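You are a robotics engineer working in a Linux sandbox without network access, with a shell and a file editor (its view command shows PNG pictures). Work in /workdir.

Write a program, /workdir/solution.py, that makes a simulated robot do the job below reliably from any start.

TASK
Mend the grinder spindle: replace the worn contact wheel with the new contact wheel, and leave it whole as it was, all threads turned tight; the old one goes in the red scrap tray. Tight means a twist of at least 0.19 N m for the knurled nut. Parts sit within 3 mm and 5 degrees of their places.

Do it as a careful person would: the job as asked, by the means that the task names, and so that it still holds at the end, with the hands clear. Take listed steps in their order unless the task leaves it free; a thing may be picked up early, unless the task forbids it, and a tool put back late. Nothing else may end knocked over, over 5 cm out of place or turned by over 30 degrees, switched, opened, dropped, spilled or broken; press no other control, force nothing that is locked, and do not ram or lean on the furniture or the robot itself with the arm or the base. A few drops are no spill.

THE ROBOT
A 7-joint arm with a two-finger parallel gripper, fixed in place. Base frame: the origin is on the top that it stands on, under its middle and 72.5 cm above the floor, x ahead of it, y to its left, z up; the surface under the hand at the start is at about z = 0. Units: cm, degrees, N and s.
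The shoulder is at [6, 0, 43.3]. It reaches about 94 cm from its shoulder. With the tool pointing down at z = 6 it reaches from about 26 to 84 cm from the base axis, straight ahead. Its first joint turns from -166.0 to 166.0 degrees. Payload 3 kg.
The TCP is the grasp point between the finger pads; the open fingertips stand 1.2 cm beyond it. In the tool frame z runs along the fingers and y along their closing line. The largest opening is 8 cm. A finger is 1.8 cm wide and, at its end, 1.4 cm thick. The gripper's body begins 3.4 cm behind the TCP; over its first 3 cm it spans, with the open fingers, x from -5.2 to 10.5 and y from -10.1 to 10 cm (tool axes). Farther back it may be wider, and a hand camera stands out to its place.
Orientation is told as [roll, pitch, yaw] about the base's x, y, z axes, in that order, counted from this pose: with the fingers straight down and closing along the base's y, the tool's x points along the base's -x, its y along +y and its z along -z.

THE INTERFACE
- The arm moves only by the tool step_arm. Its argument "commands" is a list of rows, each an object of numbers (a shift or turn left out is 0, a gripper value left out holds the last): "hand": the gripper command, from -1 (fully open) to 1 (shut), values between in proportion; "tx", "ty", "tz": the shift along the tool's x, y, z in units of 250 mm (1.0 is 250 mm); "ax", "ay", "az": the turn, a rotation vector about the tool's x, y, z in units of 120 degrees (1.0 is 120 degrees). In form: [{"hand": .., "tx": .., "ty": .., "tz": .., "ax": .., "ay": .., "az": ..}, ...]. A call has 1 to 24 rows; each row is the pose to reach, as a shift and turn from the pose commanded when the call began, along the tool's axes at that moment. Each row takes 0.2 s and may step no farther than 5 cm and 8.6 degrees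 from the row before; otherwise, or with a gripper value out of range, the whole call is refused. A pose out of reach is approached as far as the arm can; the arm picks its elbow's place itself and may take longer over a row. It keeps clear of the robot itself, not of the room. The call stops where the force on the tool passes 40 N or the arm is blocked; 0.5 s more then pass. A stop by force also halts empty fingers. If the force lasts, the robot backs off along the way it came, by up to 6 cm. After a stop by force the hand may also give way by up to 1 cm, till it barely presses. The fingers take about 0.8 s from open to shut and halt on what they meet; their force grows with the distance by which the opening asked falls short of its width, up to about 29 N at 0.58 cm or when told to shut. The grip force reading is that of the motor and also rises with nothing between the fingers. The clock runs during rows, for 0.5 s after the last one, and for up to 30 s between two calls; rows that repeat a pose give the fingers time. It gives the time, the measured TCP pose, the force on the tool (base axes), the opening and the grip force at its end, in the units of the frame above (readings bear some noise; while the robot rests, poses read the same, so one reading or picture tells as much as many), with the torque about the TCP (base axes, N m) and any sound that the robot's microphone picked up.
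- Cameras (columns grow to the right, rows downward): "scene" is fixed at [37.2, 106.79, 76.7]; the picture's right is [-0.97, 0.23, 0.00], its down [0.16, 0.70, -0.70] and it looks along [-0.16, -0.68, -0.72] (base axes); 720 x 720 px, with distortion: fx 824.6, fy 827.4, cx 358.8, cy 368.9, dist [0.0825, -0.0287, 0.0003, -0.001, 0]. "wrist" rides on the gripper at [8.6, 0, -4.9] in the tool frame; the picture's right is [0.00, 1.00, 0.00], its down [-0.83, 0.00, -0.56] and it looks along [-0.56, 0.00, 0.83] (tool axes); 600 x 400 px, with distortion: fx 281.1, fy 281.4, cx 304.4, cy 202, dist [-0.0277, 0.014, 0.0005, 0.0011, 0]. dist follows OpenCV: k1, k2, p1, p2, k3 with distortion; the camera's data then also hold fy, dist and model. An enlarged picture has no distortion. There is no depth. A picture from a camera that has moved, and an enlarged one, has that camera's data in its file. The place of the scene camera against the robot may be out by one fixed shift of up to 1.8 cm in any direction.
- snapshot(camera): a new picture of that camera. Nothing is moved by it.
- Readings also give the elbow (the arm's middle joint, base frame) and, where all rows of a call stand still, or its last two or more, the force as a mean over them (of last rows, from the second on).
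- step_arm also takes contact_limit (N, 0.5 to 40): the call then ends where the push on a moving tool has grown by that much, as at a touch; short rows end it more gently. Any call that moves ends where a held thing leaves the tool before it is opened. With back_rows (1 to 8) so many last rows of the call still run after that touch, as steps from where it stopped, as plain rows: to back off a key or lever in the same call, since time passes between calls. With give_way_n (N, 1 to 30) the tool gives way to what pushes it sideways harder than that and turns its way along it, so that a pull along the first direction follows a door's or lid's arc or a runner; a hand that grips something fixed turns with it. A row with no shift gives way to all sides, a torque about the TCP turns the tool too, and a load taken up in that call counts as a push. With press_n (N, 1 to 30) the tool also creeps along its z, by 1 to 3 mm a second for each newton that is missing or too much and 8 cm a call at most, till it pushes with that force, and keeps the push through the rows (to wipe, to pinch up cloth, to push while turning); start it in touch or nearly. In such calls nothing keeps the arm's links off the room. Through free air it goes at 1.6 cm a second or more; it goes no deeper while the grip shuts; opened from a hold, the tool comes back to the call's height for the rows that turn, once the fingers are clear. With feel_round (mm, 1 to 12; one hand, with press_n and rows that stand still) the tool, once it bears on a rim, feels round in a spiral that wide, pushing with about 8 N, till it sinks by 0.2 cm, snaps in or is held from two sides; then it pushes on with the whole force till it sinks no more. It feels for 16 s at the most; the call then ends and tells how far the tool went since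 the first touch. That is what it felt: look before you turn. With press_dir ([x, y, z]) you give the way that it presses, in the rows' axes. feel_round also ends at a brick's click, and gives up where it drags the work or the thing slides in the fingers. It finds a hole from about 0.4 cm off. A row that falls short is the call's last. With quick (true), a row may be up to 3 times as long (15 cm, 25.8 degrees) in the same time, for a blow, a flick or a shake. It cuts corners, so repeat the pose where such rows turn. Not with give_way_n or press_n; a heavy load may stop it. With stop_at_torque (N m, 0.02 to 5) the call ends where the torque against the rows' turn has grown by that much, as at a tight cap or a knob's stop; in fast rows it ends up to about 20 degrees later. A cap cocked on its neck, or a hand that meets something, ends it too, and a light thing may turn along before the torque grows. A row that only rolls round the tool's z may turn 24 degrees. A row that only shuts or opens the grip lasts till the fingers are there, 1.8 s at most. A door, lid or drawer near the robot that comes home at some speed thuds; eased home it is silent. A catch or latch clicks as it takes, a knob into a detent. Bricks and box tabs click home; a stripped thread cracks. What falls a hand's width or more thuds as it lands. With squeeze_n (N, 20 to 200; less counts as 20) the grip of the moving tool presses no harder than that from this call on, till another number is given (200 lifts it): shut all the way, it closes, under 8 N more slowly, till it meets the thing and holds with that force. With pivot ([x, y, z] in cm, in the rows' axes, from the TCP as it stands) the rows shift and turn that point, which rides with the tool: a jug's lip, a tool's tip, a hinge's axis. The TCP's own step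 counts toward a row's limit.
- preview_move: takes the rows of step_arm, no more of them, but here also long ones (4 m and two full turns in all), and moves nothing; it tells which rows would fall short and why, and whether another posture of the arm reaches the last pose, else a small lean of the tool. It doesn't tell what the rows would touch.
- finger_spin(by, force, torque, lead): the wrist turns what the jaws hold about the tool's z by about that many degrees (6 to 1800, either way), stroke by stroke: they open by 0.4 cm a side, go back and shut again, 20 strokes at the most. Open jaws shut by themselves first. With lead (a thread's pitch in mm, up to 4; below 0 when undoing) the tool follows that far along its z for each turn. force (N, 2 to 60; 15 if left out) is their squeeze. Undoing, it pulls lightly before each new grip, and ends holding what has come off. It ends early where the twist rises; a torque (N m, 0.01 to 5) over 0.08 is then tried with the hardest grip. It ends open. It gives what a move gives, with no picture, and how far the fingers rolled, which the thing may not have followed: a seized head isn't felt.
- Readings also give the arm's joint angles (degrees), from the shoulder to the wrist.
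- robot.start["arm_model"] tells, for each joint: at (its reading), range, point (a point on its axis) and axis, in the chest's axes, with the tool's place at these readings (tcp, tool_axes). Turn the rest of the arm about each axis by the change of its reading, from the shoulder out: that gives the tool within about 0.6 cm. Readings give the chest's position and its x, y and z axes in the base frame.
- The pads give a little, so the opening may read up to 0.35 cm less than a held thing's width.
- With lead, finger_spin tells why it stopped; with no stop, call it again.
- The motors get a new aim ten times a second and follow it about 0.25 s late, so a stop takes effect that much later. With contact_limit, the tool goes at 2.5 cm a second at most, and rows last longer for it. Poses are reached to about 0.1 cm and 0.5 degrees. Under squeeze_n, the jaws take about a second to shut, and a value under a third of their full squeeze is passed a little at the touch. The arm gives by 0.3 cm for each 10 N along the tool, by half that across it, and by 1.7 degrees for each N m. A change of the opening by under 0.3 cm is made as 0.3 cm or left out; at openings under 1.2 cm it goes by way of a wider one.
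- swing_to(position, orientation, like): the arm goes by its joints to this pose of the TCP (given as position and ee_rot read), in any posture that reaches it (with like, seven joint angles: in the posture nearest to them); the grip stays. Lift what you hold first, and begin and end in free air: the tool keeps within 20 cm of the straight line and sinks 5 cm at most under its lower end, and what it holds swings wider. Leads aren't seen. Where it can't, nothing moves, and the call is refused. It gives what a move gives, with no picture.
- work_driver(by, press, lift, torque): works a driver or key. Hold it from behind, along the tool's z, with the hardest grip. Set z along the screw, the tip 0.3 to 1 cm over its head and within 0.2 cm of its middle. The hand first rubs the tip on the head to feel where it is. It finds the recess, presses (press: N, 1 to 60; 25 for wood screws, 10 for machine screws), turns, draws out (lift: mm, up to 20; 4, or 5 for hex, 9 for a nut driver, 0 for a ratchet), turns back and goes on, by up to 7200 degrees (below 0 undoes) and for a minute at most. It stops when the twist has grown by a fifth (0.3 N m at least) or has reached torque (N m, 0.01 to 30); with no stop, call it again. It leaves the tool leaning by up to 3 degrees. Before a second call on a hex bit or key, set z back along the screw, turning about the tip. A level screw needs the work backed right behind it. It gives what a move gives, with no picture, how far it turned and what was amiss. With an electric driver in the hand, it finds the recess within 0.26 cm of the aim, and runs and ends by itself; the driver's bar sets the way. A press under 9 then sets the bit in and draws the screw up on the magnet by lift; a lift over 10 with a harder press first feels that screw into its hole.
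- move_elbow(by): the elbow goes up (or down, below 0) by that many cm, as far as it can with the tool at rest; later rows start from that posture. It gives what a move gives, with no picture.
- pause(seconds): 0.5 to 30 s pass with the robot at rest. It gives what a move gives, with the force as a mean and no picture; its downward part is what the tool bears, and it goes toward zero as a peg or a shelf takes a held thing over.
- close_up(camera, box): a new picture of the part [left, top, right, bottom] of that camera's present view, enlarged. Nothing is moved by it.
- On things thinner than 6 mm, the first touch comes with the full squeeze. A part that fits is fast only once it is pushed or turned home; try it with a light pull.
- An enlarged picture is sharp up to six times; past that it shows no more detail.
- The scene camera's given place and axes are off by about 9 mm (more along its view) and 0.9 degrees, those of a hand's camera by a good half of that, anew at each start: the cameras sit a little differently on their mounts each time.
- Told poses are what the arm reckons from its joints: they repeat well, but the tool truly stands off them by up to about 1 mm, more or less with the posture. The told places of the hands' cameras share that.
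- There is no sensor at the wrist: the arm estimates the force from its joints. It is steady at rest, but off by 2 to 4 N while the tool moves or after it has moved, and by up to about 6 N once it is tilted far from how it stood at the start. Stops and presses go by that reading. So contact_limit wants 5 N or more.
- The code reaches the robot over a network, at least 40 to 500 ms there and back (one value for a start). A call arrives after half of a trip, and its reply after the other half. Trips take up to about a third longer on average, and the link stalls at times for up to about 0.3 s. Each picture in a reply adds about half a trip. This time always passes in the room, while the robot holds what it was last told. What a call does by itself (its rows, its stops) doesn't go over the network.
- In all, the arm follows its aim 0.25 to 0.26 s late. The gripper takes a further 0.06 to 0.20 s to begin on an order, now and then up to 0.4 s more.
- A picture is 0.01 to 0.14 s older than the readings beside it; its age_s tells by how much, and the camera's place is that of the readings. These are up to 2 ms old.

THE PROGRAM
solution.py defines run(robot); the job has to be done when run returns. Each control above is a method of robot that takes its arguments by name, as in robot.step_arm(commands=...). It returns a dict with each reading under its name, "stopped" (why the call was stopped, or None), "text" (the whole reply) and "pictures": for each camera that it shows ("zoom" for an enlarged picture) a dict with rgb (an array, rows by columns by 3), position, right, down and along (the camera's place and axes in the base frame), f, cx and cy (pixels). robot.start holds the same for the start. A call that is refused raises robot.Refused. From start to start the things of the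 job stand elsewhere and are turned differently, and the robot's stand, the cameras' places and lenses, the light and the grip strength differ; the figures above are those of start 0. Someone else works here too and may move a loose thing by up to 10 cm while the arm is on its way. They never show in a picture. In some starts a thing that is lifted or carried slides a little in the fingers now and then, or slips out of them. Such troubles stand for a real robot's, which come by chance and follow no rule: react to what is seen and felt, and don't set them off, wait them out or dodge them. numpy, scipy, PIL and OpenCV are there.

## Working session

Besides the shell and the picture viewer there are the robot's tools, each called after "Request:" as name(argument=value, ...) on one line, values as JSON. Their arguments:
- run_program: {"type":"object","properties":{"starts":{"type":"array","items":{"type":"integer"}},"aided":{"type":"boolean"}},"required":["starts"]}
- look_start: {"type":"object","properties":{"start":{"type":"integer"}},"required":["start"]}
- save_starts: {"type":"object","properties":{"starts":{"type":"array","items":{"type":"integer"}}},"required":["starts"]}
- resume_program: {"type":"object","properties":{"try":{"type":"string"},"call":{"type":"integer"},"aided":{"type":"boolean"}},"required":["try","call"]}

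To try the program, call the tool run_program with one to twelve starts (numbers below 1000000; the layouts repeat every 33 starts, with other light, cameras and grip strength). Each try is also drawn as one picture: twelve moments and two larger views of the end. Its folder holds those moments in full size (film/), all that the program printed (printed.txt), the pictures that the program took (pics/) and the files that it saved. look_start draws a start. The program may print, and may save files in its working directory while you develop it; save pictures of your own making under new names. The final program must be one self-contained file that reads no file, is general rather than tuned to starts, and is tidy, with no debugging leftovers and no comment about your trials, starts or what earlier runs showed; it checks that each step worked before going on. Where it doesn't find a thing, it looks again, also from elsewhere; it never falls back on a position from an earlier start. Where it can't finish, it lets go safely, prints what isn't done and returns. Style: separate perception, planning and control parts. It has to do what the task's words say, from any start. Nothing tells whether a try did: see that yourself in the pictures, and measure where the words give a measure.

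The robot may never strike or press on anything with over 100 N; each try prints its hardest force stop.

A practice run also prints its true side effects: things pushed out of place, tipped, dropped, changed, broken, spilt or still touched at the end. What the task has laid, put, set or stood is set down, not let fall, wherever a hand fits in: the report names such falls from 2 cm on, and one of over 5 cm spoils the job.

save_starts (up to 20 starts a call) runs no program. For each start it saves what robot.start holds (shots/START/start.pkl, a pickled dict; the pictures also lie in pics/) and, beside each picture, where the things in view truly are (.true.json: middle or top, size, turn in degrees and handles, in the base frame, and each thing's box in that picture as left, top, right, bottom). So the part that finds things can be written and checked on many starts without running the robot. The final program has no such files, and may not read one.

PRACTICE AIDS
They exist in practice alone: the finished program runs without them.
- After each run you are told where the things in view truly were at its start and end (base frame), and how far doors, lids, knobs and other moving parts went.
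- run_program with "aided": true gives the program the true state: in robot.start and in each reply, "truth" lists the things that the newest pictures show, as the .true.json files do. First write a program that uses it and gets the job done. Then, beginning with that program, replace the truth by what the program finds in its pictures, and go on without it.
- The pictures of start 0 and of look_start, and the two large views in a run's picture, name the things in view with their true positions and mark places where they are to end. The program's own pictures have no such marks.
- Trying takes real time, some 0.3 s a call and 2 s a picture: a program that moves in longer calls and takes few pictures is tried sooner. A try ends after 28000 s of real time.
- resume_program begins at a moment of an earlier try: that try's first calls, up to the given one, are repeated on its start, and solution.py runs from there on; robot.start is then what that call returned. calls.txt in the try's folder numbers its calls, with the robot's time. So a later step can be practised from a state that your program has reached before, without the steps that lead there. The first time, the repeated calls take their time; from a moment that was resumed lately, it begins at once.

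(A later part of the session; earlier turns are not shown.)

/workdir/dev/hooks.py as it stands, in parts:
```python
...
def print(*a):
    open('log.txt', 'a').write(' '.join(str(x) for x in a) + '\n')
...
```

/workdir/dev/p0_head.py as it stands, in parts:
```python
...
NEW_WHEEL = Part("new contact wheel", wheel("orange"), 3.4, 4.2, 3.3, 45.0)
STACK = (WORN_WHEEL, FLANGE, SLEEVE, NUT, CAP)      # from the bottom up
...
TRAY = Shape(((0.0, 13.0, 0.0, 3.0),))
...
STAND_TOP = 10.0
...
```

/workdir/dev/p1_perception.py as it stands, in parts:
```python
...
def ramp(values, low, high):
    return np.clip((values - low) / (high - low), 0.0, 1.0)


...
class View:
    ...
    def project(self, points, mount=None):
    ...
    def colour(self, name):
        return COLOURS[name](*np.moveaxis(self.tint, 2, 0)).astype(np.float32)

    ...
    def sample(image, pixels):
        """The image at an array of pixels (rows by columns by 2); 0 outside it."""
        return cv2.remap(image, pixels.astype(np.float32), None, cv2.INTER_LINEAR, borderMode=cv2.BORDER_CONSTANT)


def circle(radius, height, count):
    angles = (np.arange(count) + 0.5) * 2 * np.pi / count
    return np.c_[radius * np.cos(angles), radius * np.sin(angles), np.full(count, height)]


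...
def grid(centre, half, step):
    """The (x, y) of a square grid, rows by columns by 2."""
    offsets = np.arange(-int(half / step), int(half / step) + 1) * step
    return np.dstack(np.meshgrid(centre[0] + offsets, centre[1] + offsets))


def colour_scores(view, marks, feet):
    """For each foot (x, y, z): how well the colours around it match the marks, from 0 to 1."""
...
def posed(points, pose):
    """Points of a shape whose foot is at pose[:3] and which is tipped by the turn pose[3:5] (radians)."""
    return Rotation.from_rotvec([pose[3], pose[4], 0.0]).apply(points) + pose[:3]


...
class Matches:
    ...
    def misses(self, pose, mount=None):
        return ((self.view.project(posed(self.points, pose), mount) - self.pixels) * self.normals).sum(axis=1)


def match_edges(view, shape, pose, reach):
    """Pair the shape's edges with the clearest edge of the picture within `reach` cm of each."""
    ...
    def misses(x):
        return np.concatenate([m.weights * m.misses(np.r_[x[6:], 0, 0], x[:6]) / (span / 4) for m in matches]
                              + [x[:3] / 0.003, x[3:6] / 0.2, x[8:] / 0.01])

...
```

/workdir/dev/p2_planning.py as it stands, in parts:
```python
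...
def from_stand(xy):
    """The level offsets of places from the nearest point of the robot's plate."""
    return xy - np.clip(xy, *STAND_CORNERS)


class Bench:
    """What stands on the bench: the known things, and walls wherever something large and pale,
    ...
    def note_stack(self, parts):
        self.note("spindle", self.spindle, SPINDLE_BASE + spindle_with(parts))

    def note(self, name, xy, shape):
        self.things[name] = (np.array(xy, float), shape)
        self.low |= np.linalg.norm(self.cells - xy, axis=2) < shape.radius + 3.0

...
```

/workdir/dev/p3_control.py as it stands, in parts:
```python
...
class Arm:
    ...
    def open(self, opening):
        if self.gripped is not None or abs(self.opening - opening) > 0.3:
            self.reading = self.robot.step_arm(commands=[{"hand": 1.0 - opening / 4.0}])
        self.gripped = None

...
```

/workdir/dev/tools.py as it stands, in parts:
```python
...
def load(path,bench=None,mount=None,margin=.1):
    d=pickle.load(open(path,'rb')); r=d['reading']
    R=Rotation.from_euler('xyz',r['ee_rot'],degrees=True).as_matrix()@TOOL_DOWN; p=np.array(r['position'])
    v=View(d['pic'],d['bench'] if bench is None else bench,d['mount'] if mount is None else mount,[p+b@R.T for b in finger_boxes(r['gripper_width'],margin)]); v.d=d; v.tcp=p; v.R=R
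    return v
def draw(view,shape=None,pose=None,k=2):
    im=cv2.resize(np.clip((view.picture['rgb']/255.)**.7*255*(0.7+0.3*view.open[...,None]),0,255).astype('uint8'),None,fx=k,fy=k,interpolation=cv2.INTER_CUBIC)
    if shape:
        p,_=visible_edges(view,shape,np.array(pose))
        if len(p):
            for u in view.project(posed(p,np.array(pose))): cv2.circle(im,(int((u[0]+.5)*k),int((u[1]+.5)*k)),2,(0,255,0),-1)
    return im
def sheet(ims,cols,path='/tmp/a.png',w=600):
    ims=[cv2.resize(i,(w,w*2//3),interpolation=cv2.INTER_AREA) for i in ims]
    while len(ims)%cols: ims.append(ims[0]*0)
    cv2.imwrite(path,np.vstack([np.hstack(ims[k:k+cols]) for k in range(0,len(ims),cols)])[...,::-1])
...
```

View /tmp/a.png

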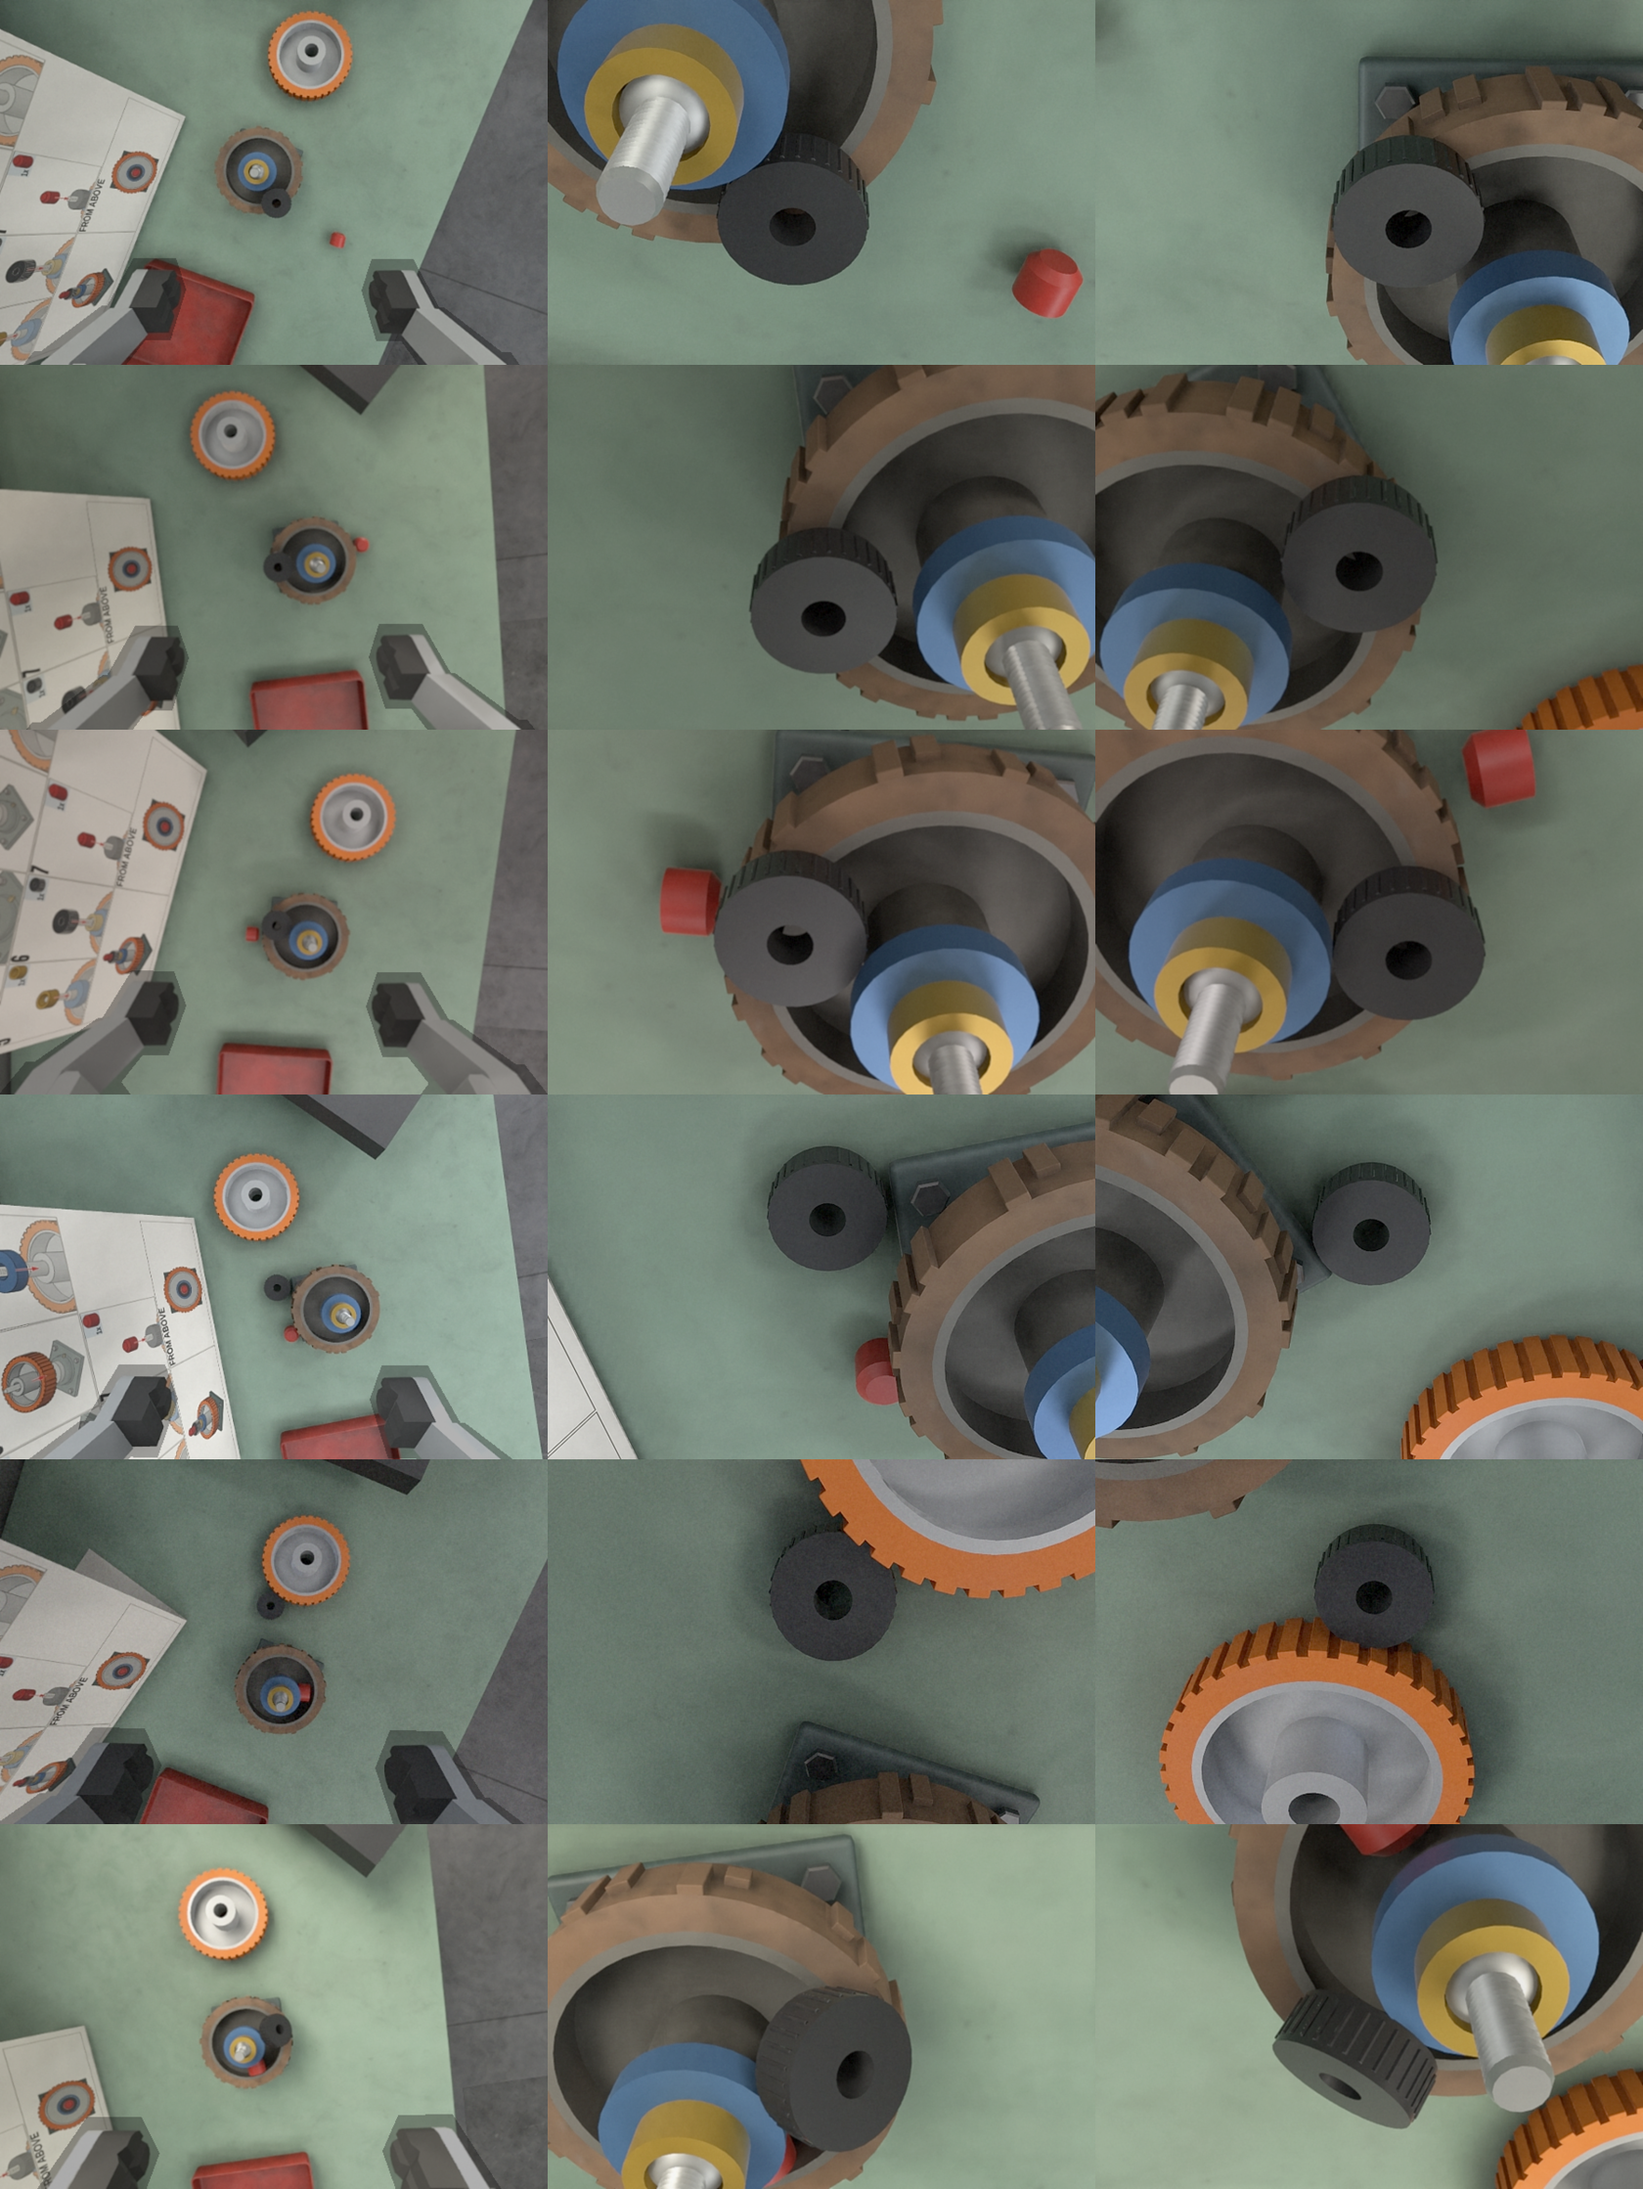

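```bash
cd /workdir; cat > /tmp/l.py <<'EOF'
exec(open('/workdir/dev/tools.py').read())
import os
ims=[]
def mask(v,c): return np.dstack([(v.colour(c)*v.open*255).astype('uint8')]*3)
v=load('/workdir/runs/037_start17/v014.pkl'); im=draw(v,k=1)
for p in ([17.68,-36,1],[34.5,-27.4,1]): cv2.circle(im,tuple(int(x) for x in v.project(np.array(p,float))),22,(255,0,0),1)
ims+=[im,mask(v,'black')]
for r,n in (('036_start12',13),('036_start12',14),('036_start16',17),('036_start16',19),('036_start5',17),('036_start5',19),('037_start10',43),('037_start10',45),('036_start9',13)):
    v=load(f'/workdir/runs/{r}/v{n:03d}.pkl'); ims+=[draw(v),mask(v,'black')]
sheet(ims,4,w=480)
EOF
python3 /tmp/l.py
```

```text
(no output)
```

View /tmp/a.png

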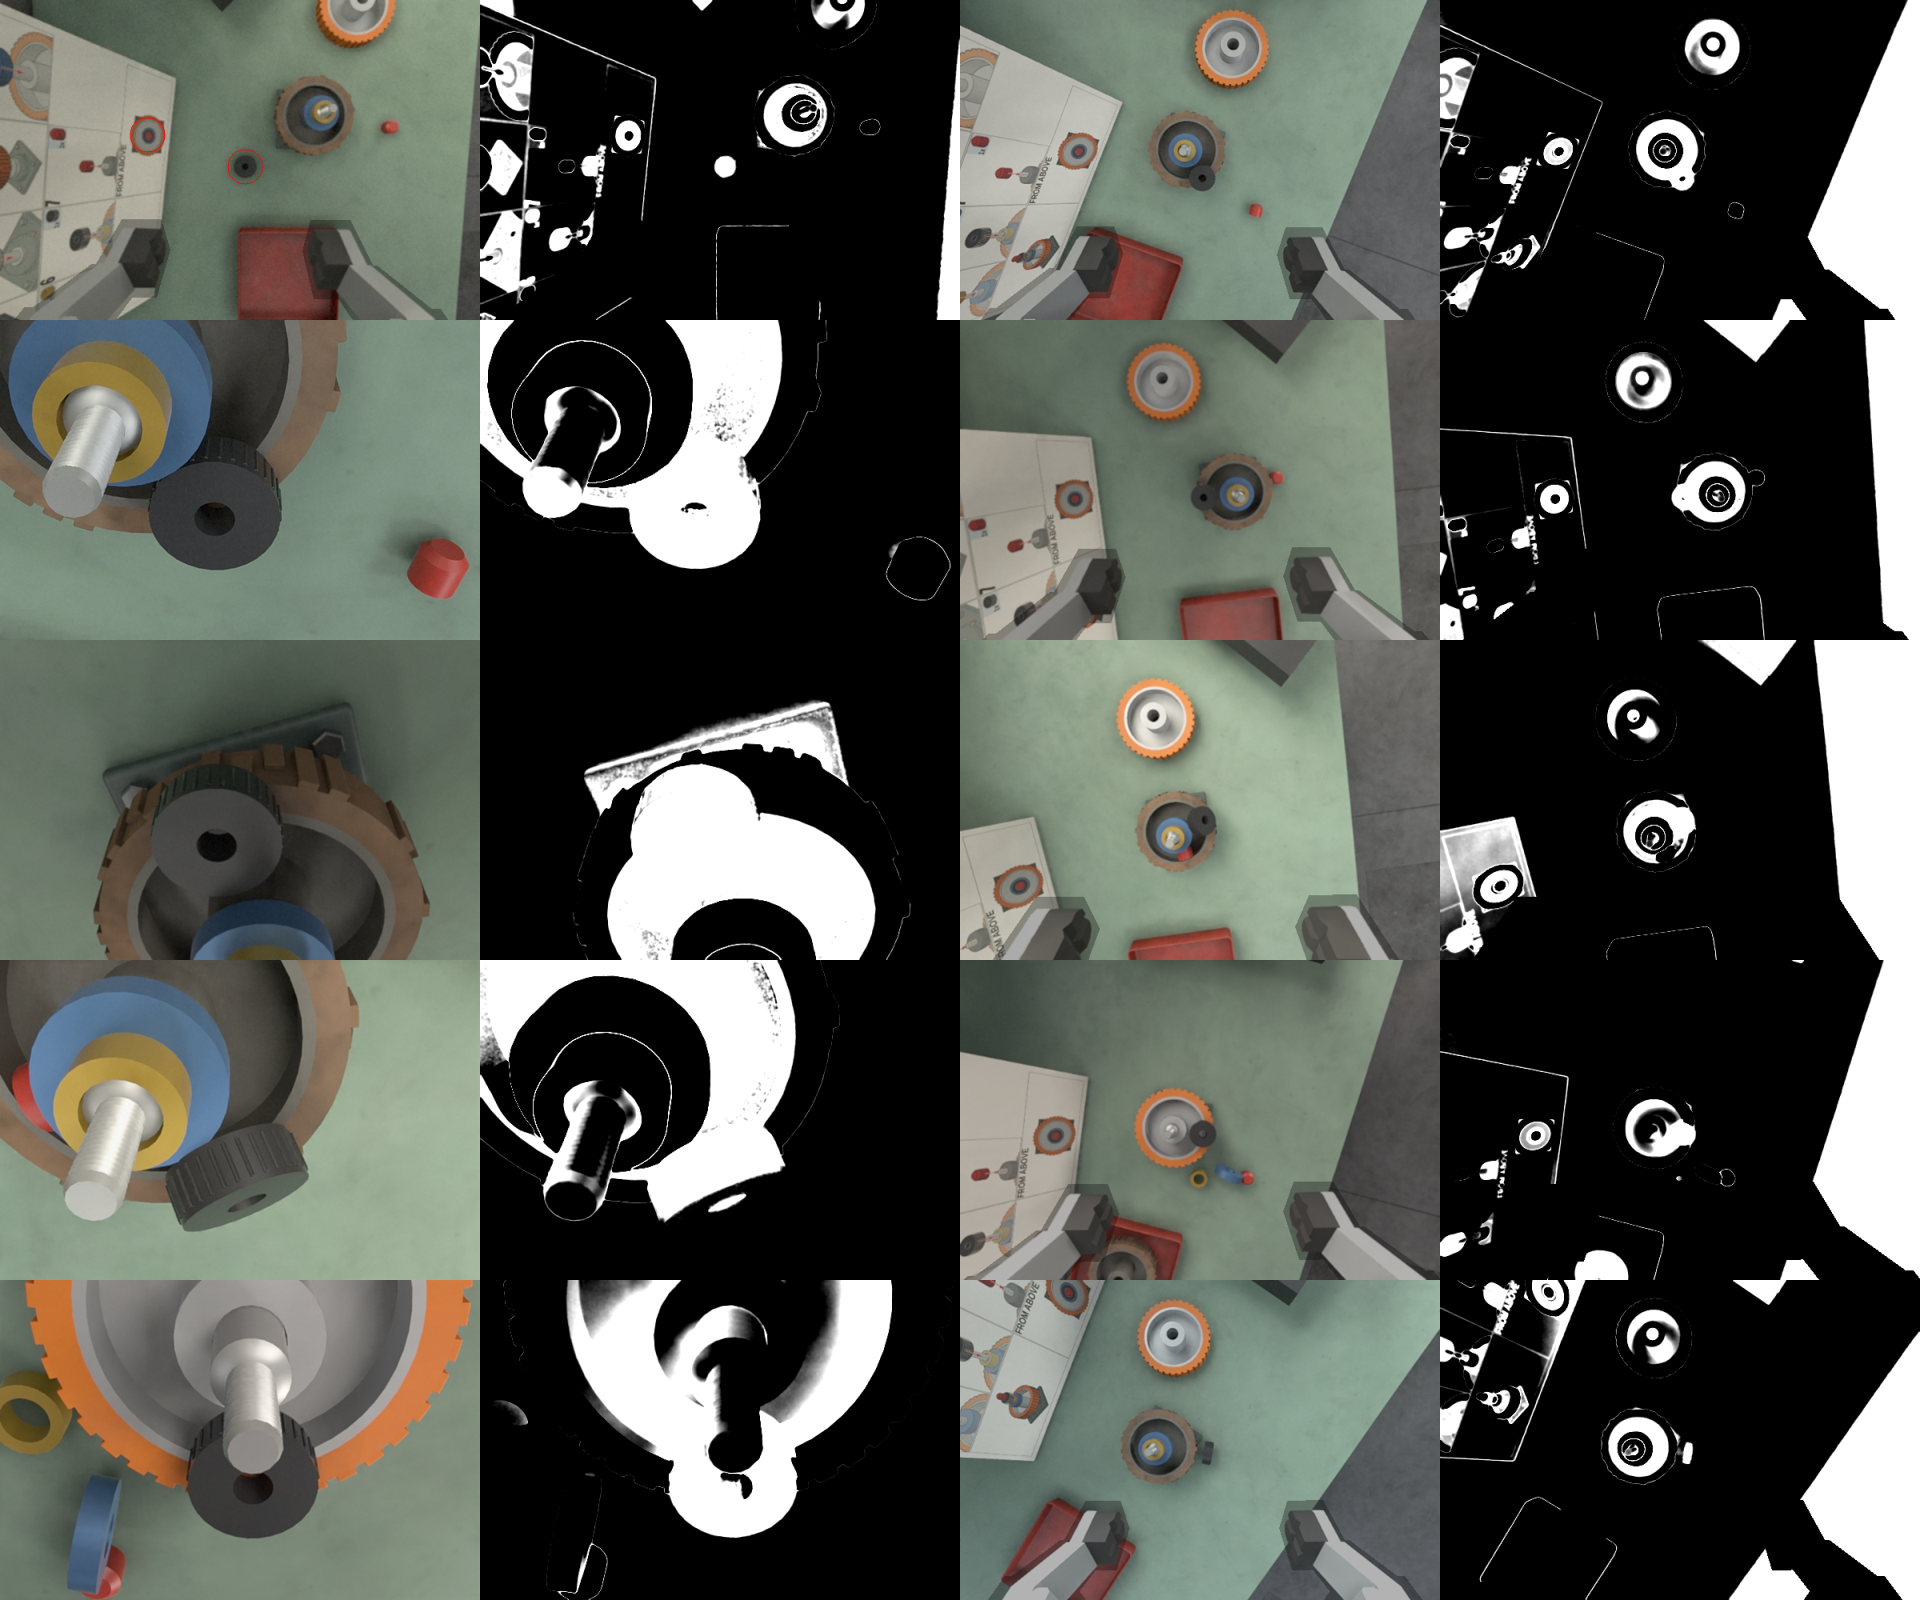

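```bash
cd /workdir; nproc; cat > /tmp/proto.py <<'EOF'
exec(open('/workdir/dev/tools.py').read())
import os,time
from multiprocessing import Pool
PARTS={p.name:p for p in (*STACK,NEW_WHEEL)}
def tops(bench,xy,spare=0.0,ignore=()):
    t=np.where(np.linalg.norm(from_stand(xy),axis=-1)<=spare,STAND_TOP,0.0)
    for name,(middle,shape) in bench.things.items():
        if name not in ignore:
            d=np.linalg.norm(xy-middle,axis=-1)
            for _,r,_,top in shape.rings: t=np.maximum(t,top*(d<r+spare))
    return t
def sight(view,shape,feet):
    return colour_scores(view,shape.marks,feet)*ramp(colour_scores(view,[("bench",shape.radius+4.5,0.0,1)],feet),0.05,0.35)
def bench_of(d):
    b=Bench(d['spindle']); b.bare,b.low,b.pale=d['bare'],d['low'],d['pale']
    for n,xy in d['things'].items():
        if n not in('spindle',d['part']): b.note(n,xy,TRAY if n=='tray' else PARTS[n].shape)
    b.note_stack([PARTS[n] for n in d['fitted']]); return b
def one(f):
    d=pickle.load(open(f,'rb')); t=d['truth']; c=np.array(t['centre']); part=PARTS[d['part']]; b=bench_of(d)
    v=load(os.path.dirname(f)+f"/v{d['views'][0]:03d}.pkl")
    cells=grid(d['lost'][:2],40,0.5).reshape(-1,2); feet=np.c_[cells,tops(b,cells)]
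    s=sight(v,part.shape,feet); rank=s-0.01*np.linalg.norm(cells-d['lost'][:2],axis=1); out=''
    for k in range(3):
        i=rank.argmax(); out+=f" | e{np.linalg.norm(cells[i]-c[:2]):5.1f} s{s[i]:.2f} k{rank[i]:5.2f}"; rank[np.linalg.norm(cells-cells[i],axis=1)<3.5]=-9
    return f"{f[14:]:24s} {d['part']:14s} r{np.linalg.norm(c[:2]-d['spindle']):5.1f} z{c[2]:4.1f} t{t['tilt']:4d}"+out
fs=sorted(glob.glob('/workdir/runs/03[67]_start*/drop_*.st'))
if __name__=='__main__':
    for l in Pool(4).map(one,fs): print(l)
EOF
python3 /tmp/proto.py
```

```text
2
036_start12/drop_1.st    knurled nut    r  5.1 z 6.7 t   0 | e  0.1 s0.78 k 0.78 | e 35.1 s0.85 k 0.50 | e 23.4 s0.72 k 0.49
036_start12/drop_2.st    spacer sleeve  r  3.9 z 8.7 t  25 | e  0.4 s1.00 k 0.99 | e  3.8 s0.08 k 0.03 | e  4.5 s0.00 k-0.03
036_start16/drop_0.st    thread cap     r  8.7 z 1.0 t   0 | e  0.1 s1.00 k 1.00 | e 21.0 s0.56 k 0.35 | e 24.5 s0.37 k 0.13
036_start16/drop_1.st    knurled nut    r  5.2 z 6.7 t   0 | e  0.7 s0.76 k 0.75 | e 24.9 s0.66 k 0.41 | e  4.2 s0.45 k 0.40
036_start16/drop_2.st    spacer sleeve  r  6.1 z 6.6 t   0 | e  0.1 s1.00 k 1.00 | e  4.2 s0.00 k-0.04 | e  4.7 s0.00 k-0.05
036_start16/drop_3.st    clamp flange   r  5.9 z 6.5 t   0 | e  0.1 s1.00 k 1.00 | e  4.0 s0.24 k 0.20 | e  4.1 s0.20 k 0.16
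036_start19/drop_2.st    spacer sleeve  r 13.1 z 0.7 t 180 | e  0.2 s1.00 k 0.94 | e  6.3 s0.00 k 0.00 | e  9.7 s0.00 k-0.04
036_start19/drop_3.st    clamp flange   r  4.1 z 7.3 t  19 | e  0.3 s1.00 k 0.99 | e  4.3 s0.19 k 0.14 | e  3.7 s0.16 k 0.12
036_start2/drop_0.st     thread cap     r  8.3 z 1.2 t  90 | e  0.5 s0.97 k 0.92 | e 19.2 s0.56 k 0.35 | e 22.9 s0.55 k 0.34
036_start2/drop_1.st     knurled nut    r  4.7 z 6.7 t   0 | e  0.4 s0.71 k 0.70 | e 23.8 s0.83 k 0.59 | e  6.9 s0.48 k 0.42
036_start2/drop_3.st     clamp flange   r 11.2 z 0.6 t 180 | e  0.1 s1.00 k 0.96 | e  3.7 s0.17 k 0.17 | e  3.5 s0.14 k 0.07
036_start25/drop_0.st    thread cap     r  8.0 z 1.0 t   0 | e  0.2 s0.99 k 0.94 | e 16.8 s0.56 k 0.35 | e 20.7 s0.55 k 0.34
036_start25/drop_1.st    knurled nut    r  9.0 z 0.8 t   0 | e  0.0 s0.94 k 0.94 | e 15.1 s0.93 k 0.78 | e  7.8 s0.45 k 0.37
036_start25/drop_2.st    spacer sleeve  r  8.3 z 1.6 t  90 | e  0.4 s0.55 k 0.55 | e  6.3 s0.05 k-0.02 | e  4.0 s0.00 k-0.04
036_start25/drop_3.st    clamp flange   r 11.4 z 0.6 t 180 | e  0.3 s1.00 k 0.92 | e  3.4 s0.16 k 0.10 | e  3.3 s0.17 k 0.07
036_start30/drop_0.st    thread cap     r  3.1 z 5.2 t  90 | e  0.3 s0.96 k 0.95 | e 22.0 s0.58 k 0.35 | e 20.5 s0.54 k 0.33
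036_start30/drop_1.st    knurled nut    r 12.2 z 0.8 t 180 | e  0.1 s0.97 k 0.91 | e 26.1 s0.80 k 0.55 | e 27.9 s0.80 k 0.50
036_start30/drop_2.st    spacer sleeve  r  5.3 z 6.6 t 180 | e  1.3 s1.00 k 0.96 | e  2.3 s0.17 k 0.16 | e  5.0 s0.00 k-0.03
036_start30/drop_3.st    clamp flange   r  4.7 z 6.5 t   0 | e  0.1 s1.00 k 1.00 | e  3.5 s0.15 k 0.12 | e  3.5 s0.14 k 0.11
036_start5/drop_0.st     thread cap     r  3.6 z 5.2 t  90 | e  0.1 s0.96 k 0.95 | e 17.5 s0.56 k 0.39 | e 20.2 s0.54 k 0.34
036_start5/drop_1.st     knurled nut    r  4.5 z 7.9 t  42 | e  0.3 s0.77 k 0.77 | e 16.4 s0.65 k 0.49 | e  6.9 s0.44 k 0.38
036_start9/drop_1.st     knurled nut    r  8.5 z 2.1 t  90 | e 18.3 s0.64 k 0.46 | e 39.1 s0.84 k 0.45 | e  0.9 s0.43 k 0.42
036_start9/drop_3.st     clamp flange   r  4.8 z 6.5 t   0 | e  0.2 s1.00 k 0.99 | e  3.7 s0.24 k 0.20 | e  3.8 s0.23 k 0.19
037_start10/drop_0.st    clamp flange   r 12.6 z 2.5 t  90 | e  1.0 s0.42 k 0.33 | e  2.6 s0.15 k 0.06 | e  3.2 s0.16 k 0.04
037_start10/drop_1.st    spacer sleeve  r 10.8 z 0.7 t   0 | e  0.2 s1.00 k 0.97 | e  4.7 s0.04 k 0.02 | e  5.6 s0.04 k 0.01
037_start10/drop_2.st    knurled nut    r  4.7 z 6.7 t   0 | e  0.1 s0.79 k 0.79 | e  3.6 s0.57 k 0.53 | e 35.9 s0.79 k 0.44
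037_start13/drop_0.st    clamp flange   r 12.0 z 0.6 t 180 | e  0.3 s1.00 k 0.95 | e  3.4 s0.14 k 0.11 | e  3.7 s0.12 k 0.08
037_start13/drop_1.st    spacer sleeve  r  6.1 z 6.6 t   0 | e  0.1 s1.00 k 1.00 | e  3.5 s0.16 k 0.12 | e  3.6 s0.08 k 0.04
037_start13/drop_2.st    knurled nut    r  9.0 z 2.1 t  90 | e  6.6 s0.59 k 0.53 | e 30.4 s0.74 k 0.44 | e  0.7 s0.43 k 0.43
037_start20/drop_0.st    clamp flange   r  4.6 z 7.2 t  19 | e  0.3 s1.00 k 1.00 | e  3.3 s0.24 k 0.20 | e  4.4 s0.16 k 0.11
037_start20/drop_1.st    spacer sleeve  r  4.7 z 6.6 t   0 | e  0.1 s0.99 k 0.99 | e  3.6 s0.15 k 0.11 | e  5.6 s0.06 k 0.00
037_start24/drop_1.st    knurled nut    r 12.8 z 0.8 t 180 | e  0.3 s0.96 k 0.92 | e 37.9 s0.77 k 0.44 | e 13.9 s0.47 k 0.37
037_start24/drop_2.st    thread cap     r  9.0 z 1.0 t   0 | e  0.1 s0.99 k 0.99 | e 34.3 s0.92 k 0.58 | e 19.9 s0.75 k 0.55
037_start3/drop_0.st     spacer sleeve  r  4.8 z 6.6 t   0 | e  0.1 s1.00 k 1.00 | e  3.4 s0.04 k 0.01 | e  5.8 s0.05 k-0.00
037_start3/drop_1.st     knurled nut    r 13.3 z 0.8 t 180 | e  0.2 s1.00 k 0.93 | e 11.2 s0.50 k 0.45 | e 13.6 s0.50 k 0.42
037_start3/drop_2.st     thread cap     r  3.2 z 5.2 t  90 | e  0.2 s0.88 k 0.87 | e 25.7 s0.68 k 0.43 | e 18.7 s0.56 k 0.39
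037_start31/drop_0.st    spacer sleeve  r  3.9 z 7.2 t  60 | e  0.2 s0.89 k 0.88 | e  4.7 s0.04 k-0.01 | e  4.9 s0.04 k-0.01
037_start6/drop_0.st     clamp flange   r 13.0 z 0.6 t 180 | e  0.3 s1.00 k 0.95 | e  3.9 s0.11 k 0.10 | e  3.3 s0.16 k 0.08
037_start6/drop_1.st     spacer sleeve  r  8.6 z 0.7 t   0 | e  0.1 s0.98 k 0.98 | e  5.0 s0.06 k 0.01 | e  8.5 s0.07 k-0.01
```

```bash
cd /workdir; cat > /tmp/proto2.py <<'EOF'
exec(open('/tmp/proto.py').read().split("if __name__")[0])
def fit_views(views, shape, pose, freedom, reach=0.4):
    start, freedom = np.asarray(pose, float), np.asarray(freedom, float)
    amounts = np.zeros(len(freedom))
    for span in (reach, reach, reach / 2, reach / 2, 0.1, 0.07):
        matches = [m for m in (match_edges(view, shape, start + amounts @ freedom, span) for view in views) if m]
        if not matches: return start, 0.0
        amounts = least_squares(
            lambda a: np.concatenate([*(m.weights * m.misses(start + a @ freedom) / (span / 4) for m in matches), 0.5 * a]),
            amounts, loss="cauchy", max_nfev=12).x
    pose = start + amounts @ freedom
    return pose, float(np.sum([np.mean((np.abs(m.misses(pose)) < 0.045) * m.weights) for m in matches])/len(views))

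def likeness(views, shape, middles, turns):
    colour = shape.marks[0][0]
    body = np.vstack([circle(r, z, 12) for _, r, z, sign in shape.marks if sign > 0])
    inner, outer = (np.vstack([circle(r + side, z, 12) for r, z in shape.edges]) for side in (-0.2, 0.2))
    points = np.vstack([body, inner, outer]) - [0, 0, shape.height / 2]
    world = middles[:, None] + points @ turns.as_matrix().transpose(0, 2, 1)
    score = 0.0
    for view in views:
        pixels = view.project(world)
        a, b = np.split(view.sample(np.sqrt(view.rgb), pixels[:, len(body):]), 2, axis=1)
        contrast = ramp(np.linalg.norm(a - b, axis=2), 0.3, 2.0).mean(axis=1)
        score += view.sample(view.mask, pixels[:, :len(body)]).mean(axis=1) * (0.5 + contrast)
    return score

def fit_loose(views, shape, guess):
    rng = np.random.default_rng(0)
    for v in views: v.mask = v.colour(shape.marks[0][0]) * v.open
    count = 3000
    middles = guess + rng.normal(0, (1.0, 1.0, 2.0), (count, 3))
    turns = Rotation.random(count, random_state=0)
    fits=[]
    for spread in (1.0, 0.7, 0.5, 0.35, 0.25, 0.15):
        best = np.argsort(-likeness(views, shape, middles, turns))[:count // 15].repeat(15)
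        middles = middles[best] + rng.normal(0, 0.6 * spread, (count, 3))
        turns = Rotation.from_rotvec(rng.normal(0, 0.45 * spread, (count, 3))) * turns[best]
    order = np.argsort(-likeness(views, shape, middles, turns))[:300]
    axes = turns[order].apply([0, 0, 1]); middles = middles[order]
    starts=[]
    for m,a in zip(middles,axes):
        if all(np.linalg.norm(m-m2)+2*np.linalg.norm(np.cross(a,a2))>0.8 for m2,a2 in starts) and len(starts)<4: starts.append((m,a))
    for m,a in starts:
        for axis in (a,-a):
            side=np.cross([0,0,1],axis); rv=side/np.linalg.norm(side)*np.arccos(axis[2])
            fits.append(fit_views(views,shape,[*m-axis*shape.height/2,*rv[:2]],np.diag([.4,.4,.4,.2,.2])))
    return max(fits,key=lambda f:f[1]),[round(f[1],2) for f in fits]
def two(f):
    d=pickle.load(open(f,'rb')); t=d['truth']; c=np.array(t['centre']); part=PARTS[d['part']]; b=bench_of(d)
    vs=[load(os.path.dirname(f)+f"/v{n:03d}.pkl") for n in d['views'][1:]]
    g=d['guess']; g=np.r_[g,tops(b,g)+1.0]; t0=time.time()
    if g[2]>8: g[2]=7
    (p,q),qs=fit_loose(vs,part.shape,g)
    m=posed(np.array([[0,0,part.shape.height/2]]),p)[0]; tilt=np.degrees(np.arccos(Rotation.from_rotvec([*p[3:],0]).apply([0,0,1])[2]))
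    return f"{f[14:]:24s} {d['part']:14s} r{np.linalg.norm(c[:2]-d['spindle']):5.1f} z{c[2]:4.1f} t{t['tilt']:4d} -> err {np.round(m-c,2)} tilt {tilt:4.0f} q {q:.2f} {qs} {time.time()-t0:.1f}s"
if __name__=='__main__':
    for l in Pool(2).imap(two,fs): print(l)
EOF
OMP_NUM_THREADS=1 python3 /tmp/proto2.py
```

```text
036_start12/drop_1.st    knurled nut    r  5.1 z 6.7 t   0 -> err [ 0.01  0.09 -0.04] tilt    0 q 0.92 [0.92, 0.92] 0.8s
036_start12/drop_2.st    spacer sleeve  r  3.9 z 8.7 t  25 -> err [0.04 0.02 0.02] tilt  155 q 0.98 [0.98, 0.98] 0.8s
036_start16/drop_0.st    thread cap     r  8.7 z 1.0 t   0 -> err [-0.05 -0.01 -0.49] tilt  180 q 0.85 [0.83, 0.85] 0.6s
036_start16/drop_1.st    knurled nut    r  5.2 z 6.7 t   0 -> err [-0.09  0.   -0.02] tilt    0 q 0.89 [0.89, 0.89, 0.89, 0.87] 1.0s
036_start16/drop_2.st    spacer sleeve  r  6.1 z 6.6 t   0 -> err [-0.07 -0.02 -0.01] tilt  180 q 1.00 [1.0, 1.0] 0.7s
036_start16/drop_3.st    clamp flange   r  5.9 z 6.5 t   0 -> err [ 0.02  0.03 -0.03] tilt    0 q 0.97 [0.97, 0.97] 0.8s
036_start19/drop_2.st    spacer sleeve  r 13.1 z 0.7 t 180 -> err [ 0.01 -0.07 -0.08] tilt    0 q 0.99 [0.99, 0.99] 0.7s
036_start19/drop_3.st    clamp flange   r  4.1 z 7.3 t  19 -> err [-0.02 -0.04 -0.06] tilt   19 q 0.96 [0.96, 0.96] 0.7s
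036_start2/drop_0.st     thread cap     r  8.3 z 1.2 t  90 -> err [-0.01 -0.04 -0.4 ] tilt  170 q 0.35 [0.32, 0.32, 0.31, 0.35, 0.31, 0.33] 1.2s
036_start2/drop_1.st     knurled nut    r  4.7 z 6.7 t   0 -> err [ 0.01  0.08 -0.03] tilt    0 q 0.86 [0.86, 0.86, 0.86, 0.86] 1.0s
036_start2/drop_3.st     clamp flange   r 11.2 z 0.6 t 180 -> err [ 0.04  0.07 -0.07] tilt    0 q 0.93 [0.93, 0.93, 0.93, 0.93] 0.9s
036_start25/drop_0.st    thread cap     r  8.0 z 1.0 t   0 -> err [-0.03 -0.01 -0.43] tilt  180 q 0.77 [0.74, 0.77, 0.73, 0.75, 0.74, 0.74] 1.0s
036_start25/drop_1.st    knurled nut    r  9.0 z 0.8 t   0 -> err [ 0.01 -0.03 -0.07] tilt  180 q 0.84 [0.81, 0.82, 0.81, 0.84, 0.81, 0.83, 0.81, 0.82] 1.3s
036_start25/drop_2.st    spacer sleeve  r  8.3 z 1.6 t  90 -> err [-0.01 -0.03 -0.04] tilt   90 q 0.75 [0.75, 0.75, 0.69, 0.67] 0.8s
036_start25/drop_3.st    clamp flange   r 11.4 z 0.6 t 180 -> err [ 0.04  0.03 -0.05] tilt  180 q 0.90 [0.9, 0.9] 0.7s
036_start30/drop_0.st    thread cap     r  3.1 z 5.2 t  90 -> err [-0.05  0.41  0.03] tilt  169 q 0.38 [0.36, 0.38, 0.34, 0.35, 0.34, 0.36] 1.1s
036_start30/drop_1.st    knurled nut    r 12.2 z 0.8 t 180 -> err [ 0.07 -0.05 -0.07] tilt  180 q 0.82 [0.82, 0.82, 0.82, 0.82] 0.9s
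036_start30/drop_2.st    spacer sleeve  r  5.3 z 6.6 t 180 -> err [ 0.06 -0.04 -0.03] tilt  180 q 0.99 [0.98, 0.99] 0.7s
036_start30/drop_3.st    clamp flange   r  4.7 z 6.5 t   0 -> err [ 0.05  0.02 -0.  ] tilt    0 q 0.95 [0.95, 0.95] 0.7s
036_start5/drop_0.st     thread cap     r  3.6 z 5.2 t  90 -> err [-0.09  0.01 -0.13] tilt  148 q 0.35 [0.28, 0.32, 0.33, 0.3, 0.24, 0.29, 0.32, 0.35] 1.4s
036_start5/drop_1.st     knurled nut    r  4.5 z 7.9 t  42 -> err [-0.03 -0.08 -0.05] tilt  138 q 0.93 [0.93, 0.92] 0.7s
036_start9/drop_1.st     knurled nut    r  8.5 z 2.1 t  90 -> err [ 0.3  -0.57  0.36] tilt  139 q 0.27 [0.25, 0.25, 0.26, 0.27, 0.24, 0.22, 0.2, 0.22] 1.8s
036_start9/drop_3.st     clamp flange   r  4.8 z 6.5 t   0 -> err [0. 0. 0.] tilt    0 q 0.96 [0.96, 0.96] 0.9s
037_start10/drop_0.st    clamp flange   r 12.6 z 2.5 t  90 -> err [-0.05  0.14 -0.04] tilt   90 q 0.93 [0.92, 0.93] 0.7s
037_start10/drop_1.st    spacer sleeve  r 10.8 z 0.7 t   0 -> err [-0.1   0.13 -0.01] tilt  180 q 0.99 [0.99, 0.99] 1.0s
037_start10/drop_2.st    knurled nut    r  4.7 z 6.7 t   0 -> err [-0.03  0.08  0.01] tilt    0 q 0.88 [0.88, 0.88] 0.7s
037_start13/drop_0.st    clamp flange   r 12.0 z 0.6 t 180 -> err [-0.11  0.03 -0.13] tilt    0 q 0.84 [0.83, 0.84] 0.8s
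037_start13/drop_1.st    spacer sleeve  r  6.1 z 6.6 t   0 -> err [-0.04 -0.   -0.1 ] tilt  180 q 0.95 [0.94, 0.95] 0.9s
037_start13/drop_2.st    knurled nut    r  9.0 z 2.1 t  90 -> err [-0.07  0.01 -0.05] tilt   90 q 0.79 [0.79, 0.79] 0.7s
037_start20/drop_0.st    clamp flange   r  4.6 z 7.2 t  19 -> err [ 0.1  -0.04  0.02] tilt  160 q 0.96 [0.96, 0.96] 0.9s
037_start20/drop_1.st    spacer sleeve  r  4.7 z 6.6 t   0 -> err [ 0.07 -0.04  0.01] tilt    0 q 0.98 [0.98, 0.98] 0.8s
037_start24/drop_1.st    knurled nut    r 12.8 z 0.8 t 180 -> err [ 0.03  0.02 -0.07] tilt    0 q 0.85 [0.85, 0.85, 0.85, 0.85, 0.85, 0.85, 0.85, 0.84] 1.6s
037_start24/drop_2.st    thread cap     r  9.0 z 1.0 t   0 -> err [-0.02  0.08 -0.43] tilt  180 q 0.90 [0.88, 0.89, 0.89, 0.89, 0.89, 0.9] 1.1s
037_start3/drop_0.st     spacer sleeve  r  4.8 z 6.6 t   0 -> err [ 0.08 -0.07 -0.02] tilt    0 q 0.84 [0.84, 0.84] 0.8s
037_start3/drop_1.st     knurled nut    r 13.3 z 0.8 t 180 -> err [ 0.05 -0.09 -0.02] tilt  180 q 0.87 [0.86, 0.85, 0.85, 0.87, 0.86, 0.86] 1.2s
037_start3/drop_2.st     thread cap     r  3.2 z 5.2 t  90 -> err [0.07 0.29 0.12] tilt   71 q 0.33 [0.28, 0.25, 0.29, 0.3, 0.33, 0.28, 0.29, 0.32] 1.3s
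037_start31/drop_0.st    spacer sleeve  r  3.9 z 7.2 t  60 -> err [-0.01  0.    0.03] tilt  120 q 0.86 [0.85, 0.86] 0.7s
037_start6/drop_0.st     clamp flange   r 13.0 z 0.6 t 180 -> err [ 0.06 -0.01 -0.07] tilt  180 q 0.96 [0.96, 0.96] 0.8s
037_start6/drop_1.st     spacer sleeve  r  8.6 z 0.7 t   0 -> err [ 0.07  0.02 -0.05] tilt    0 q 0.86 [0.85, 0.86] 0.7s
```

```bash
cd /workdir; cat > /tmp/l.py <<'EOF'
exec(open('/tmp/proto2.py').read().split("if __name__")[0])
ims=[]
for f in ('036_start2/drop_0','036_start30/drop_0','036_start25/drop_0','036_start9/drop_1'):
    f='/workdir/runs/'+f+'.st'; d=pickle.load(open(f,'rb')); c=np.array(d['truth']['centre'])
    for n in d['views'][1:]:
        v=load(os.path.dirname(f)+f"/v{n:03d}.pkl"); im=draw(v); u=(v.project(c)*2).astype(int)
        im=np.pad(im,((300,300),(300,300),(0,0)))[u[1]+120:u[1]+480,u[0]+30:u[0]+570]; ims.append(im)
sheet(ims,4,w=450)
EOF
python3 /tmp/l.py; grep -h "thread cap" runs/03[67]*/printed.txt
```

```text
0 thread cap r 3.5 -> r 17.1 z 1.2 tilt 90
0 thread cap r 8.5 -> r 8.7 z 1.0 tilt 0
0 thread cap r 6.5 -> r 15.5 z 1.0 tilt 0
0 thread cap r 3.4 -> r 8.3 z 1.2 tilt 90
0 thread cap r 3.3 -> r 8.0 z 1.0 tilt 0
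0 thread cap r 4.1 -> r 3.1 z 5.2 tilt 90
0 thread cap r 3.9 -> r 3.6 z 5.2 tilt 90
0 thread cap r 7.2 -> r 17.9 z 1.3 tilt 135
3 thread cap r 6.9 -> r 20.0 z 1.0 tilt 180
3 thread cap r 7.0 -> r 15.3 z 1.0 tilt 0
2 thread cap r 8.9 -> r 9.0 z 1.0 tilt 0
2 thread cap r 4.2 -> r 3.2 z 5.2 tilt 90
2 thread cap r 4.7 -> r 19.1 z 1.0 tilt 0Traceback (most recent call last):
  File "/tmp/l.py", line 1, in <module>
    exec(open('/tmp/proto2.py').read().split("if __name__")[0])
    ~~~~^^^^^^^^^^^^^^^^^^^^^^^^^^^^^^^^^^^^^^^^^^^^^^^^^^^^^^^
  File "<string>", line 1
    exec(open('/tmp/proto.py').read().split("
                                            ^
SyntaxError: unterminated string literal (detected at line 1)
```

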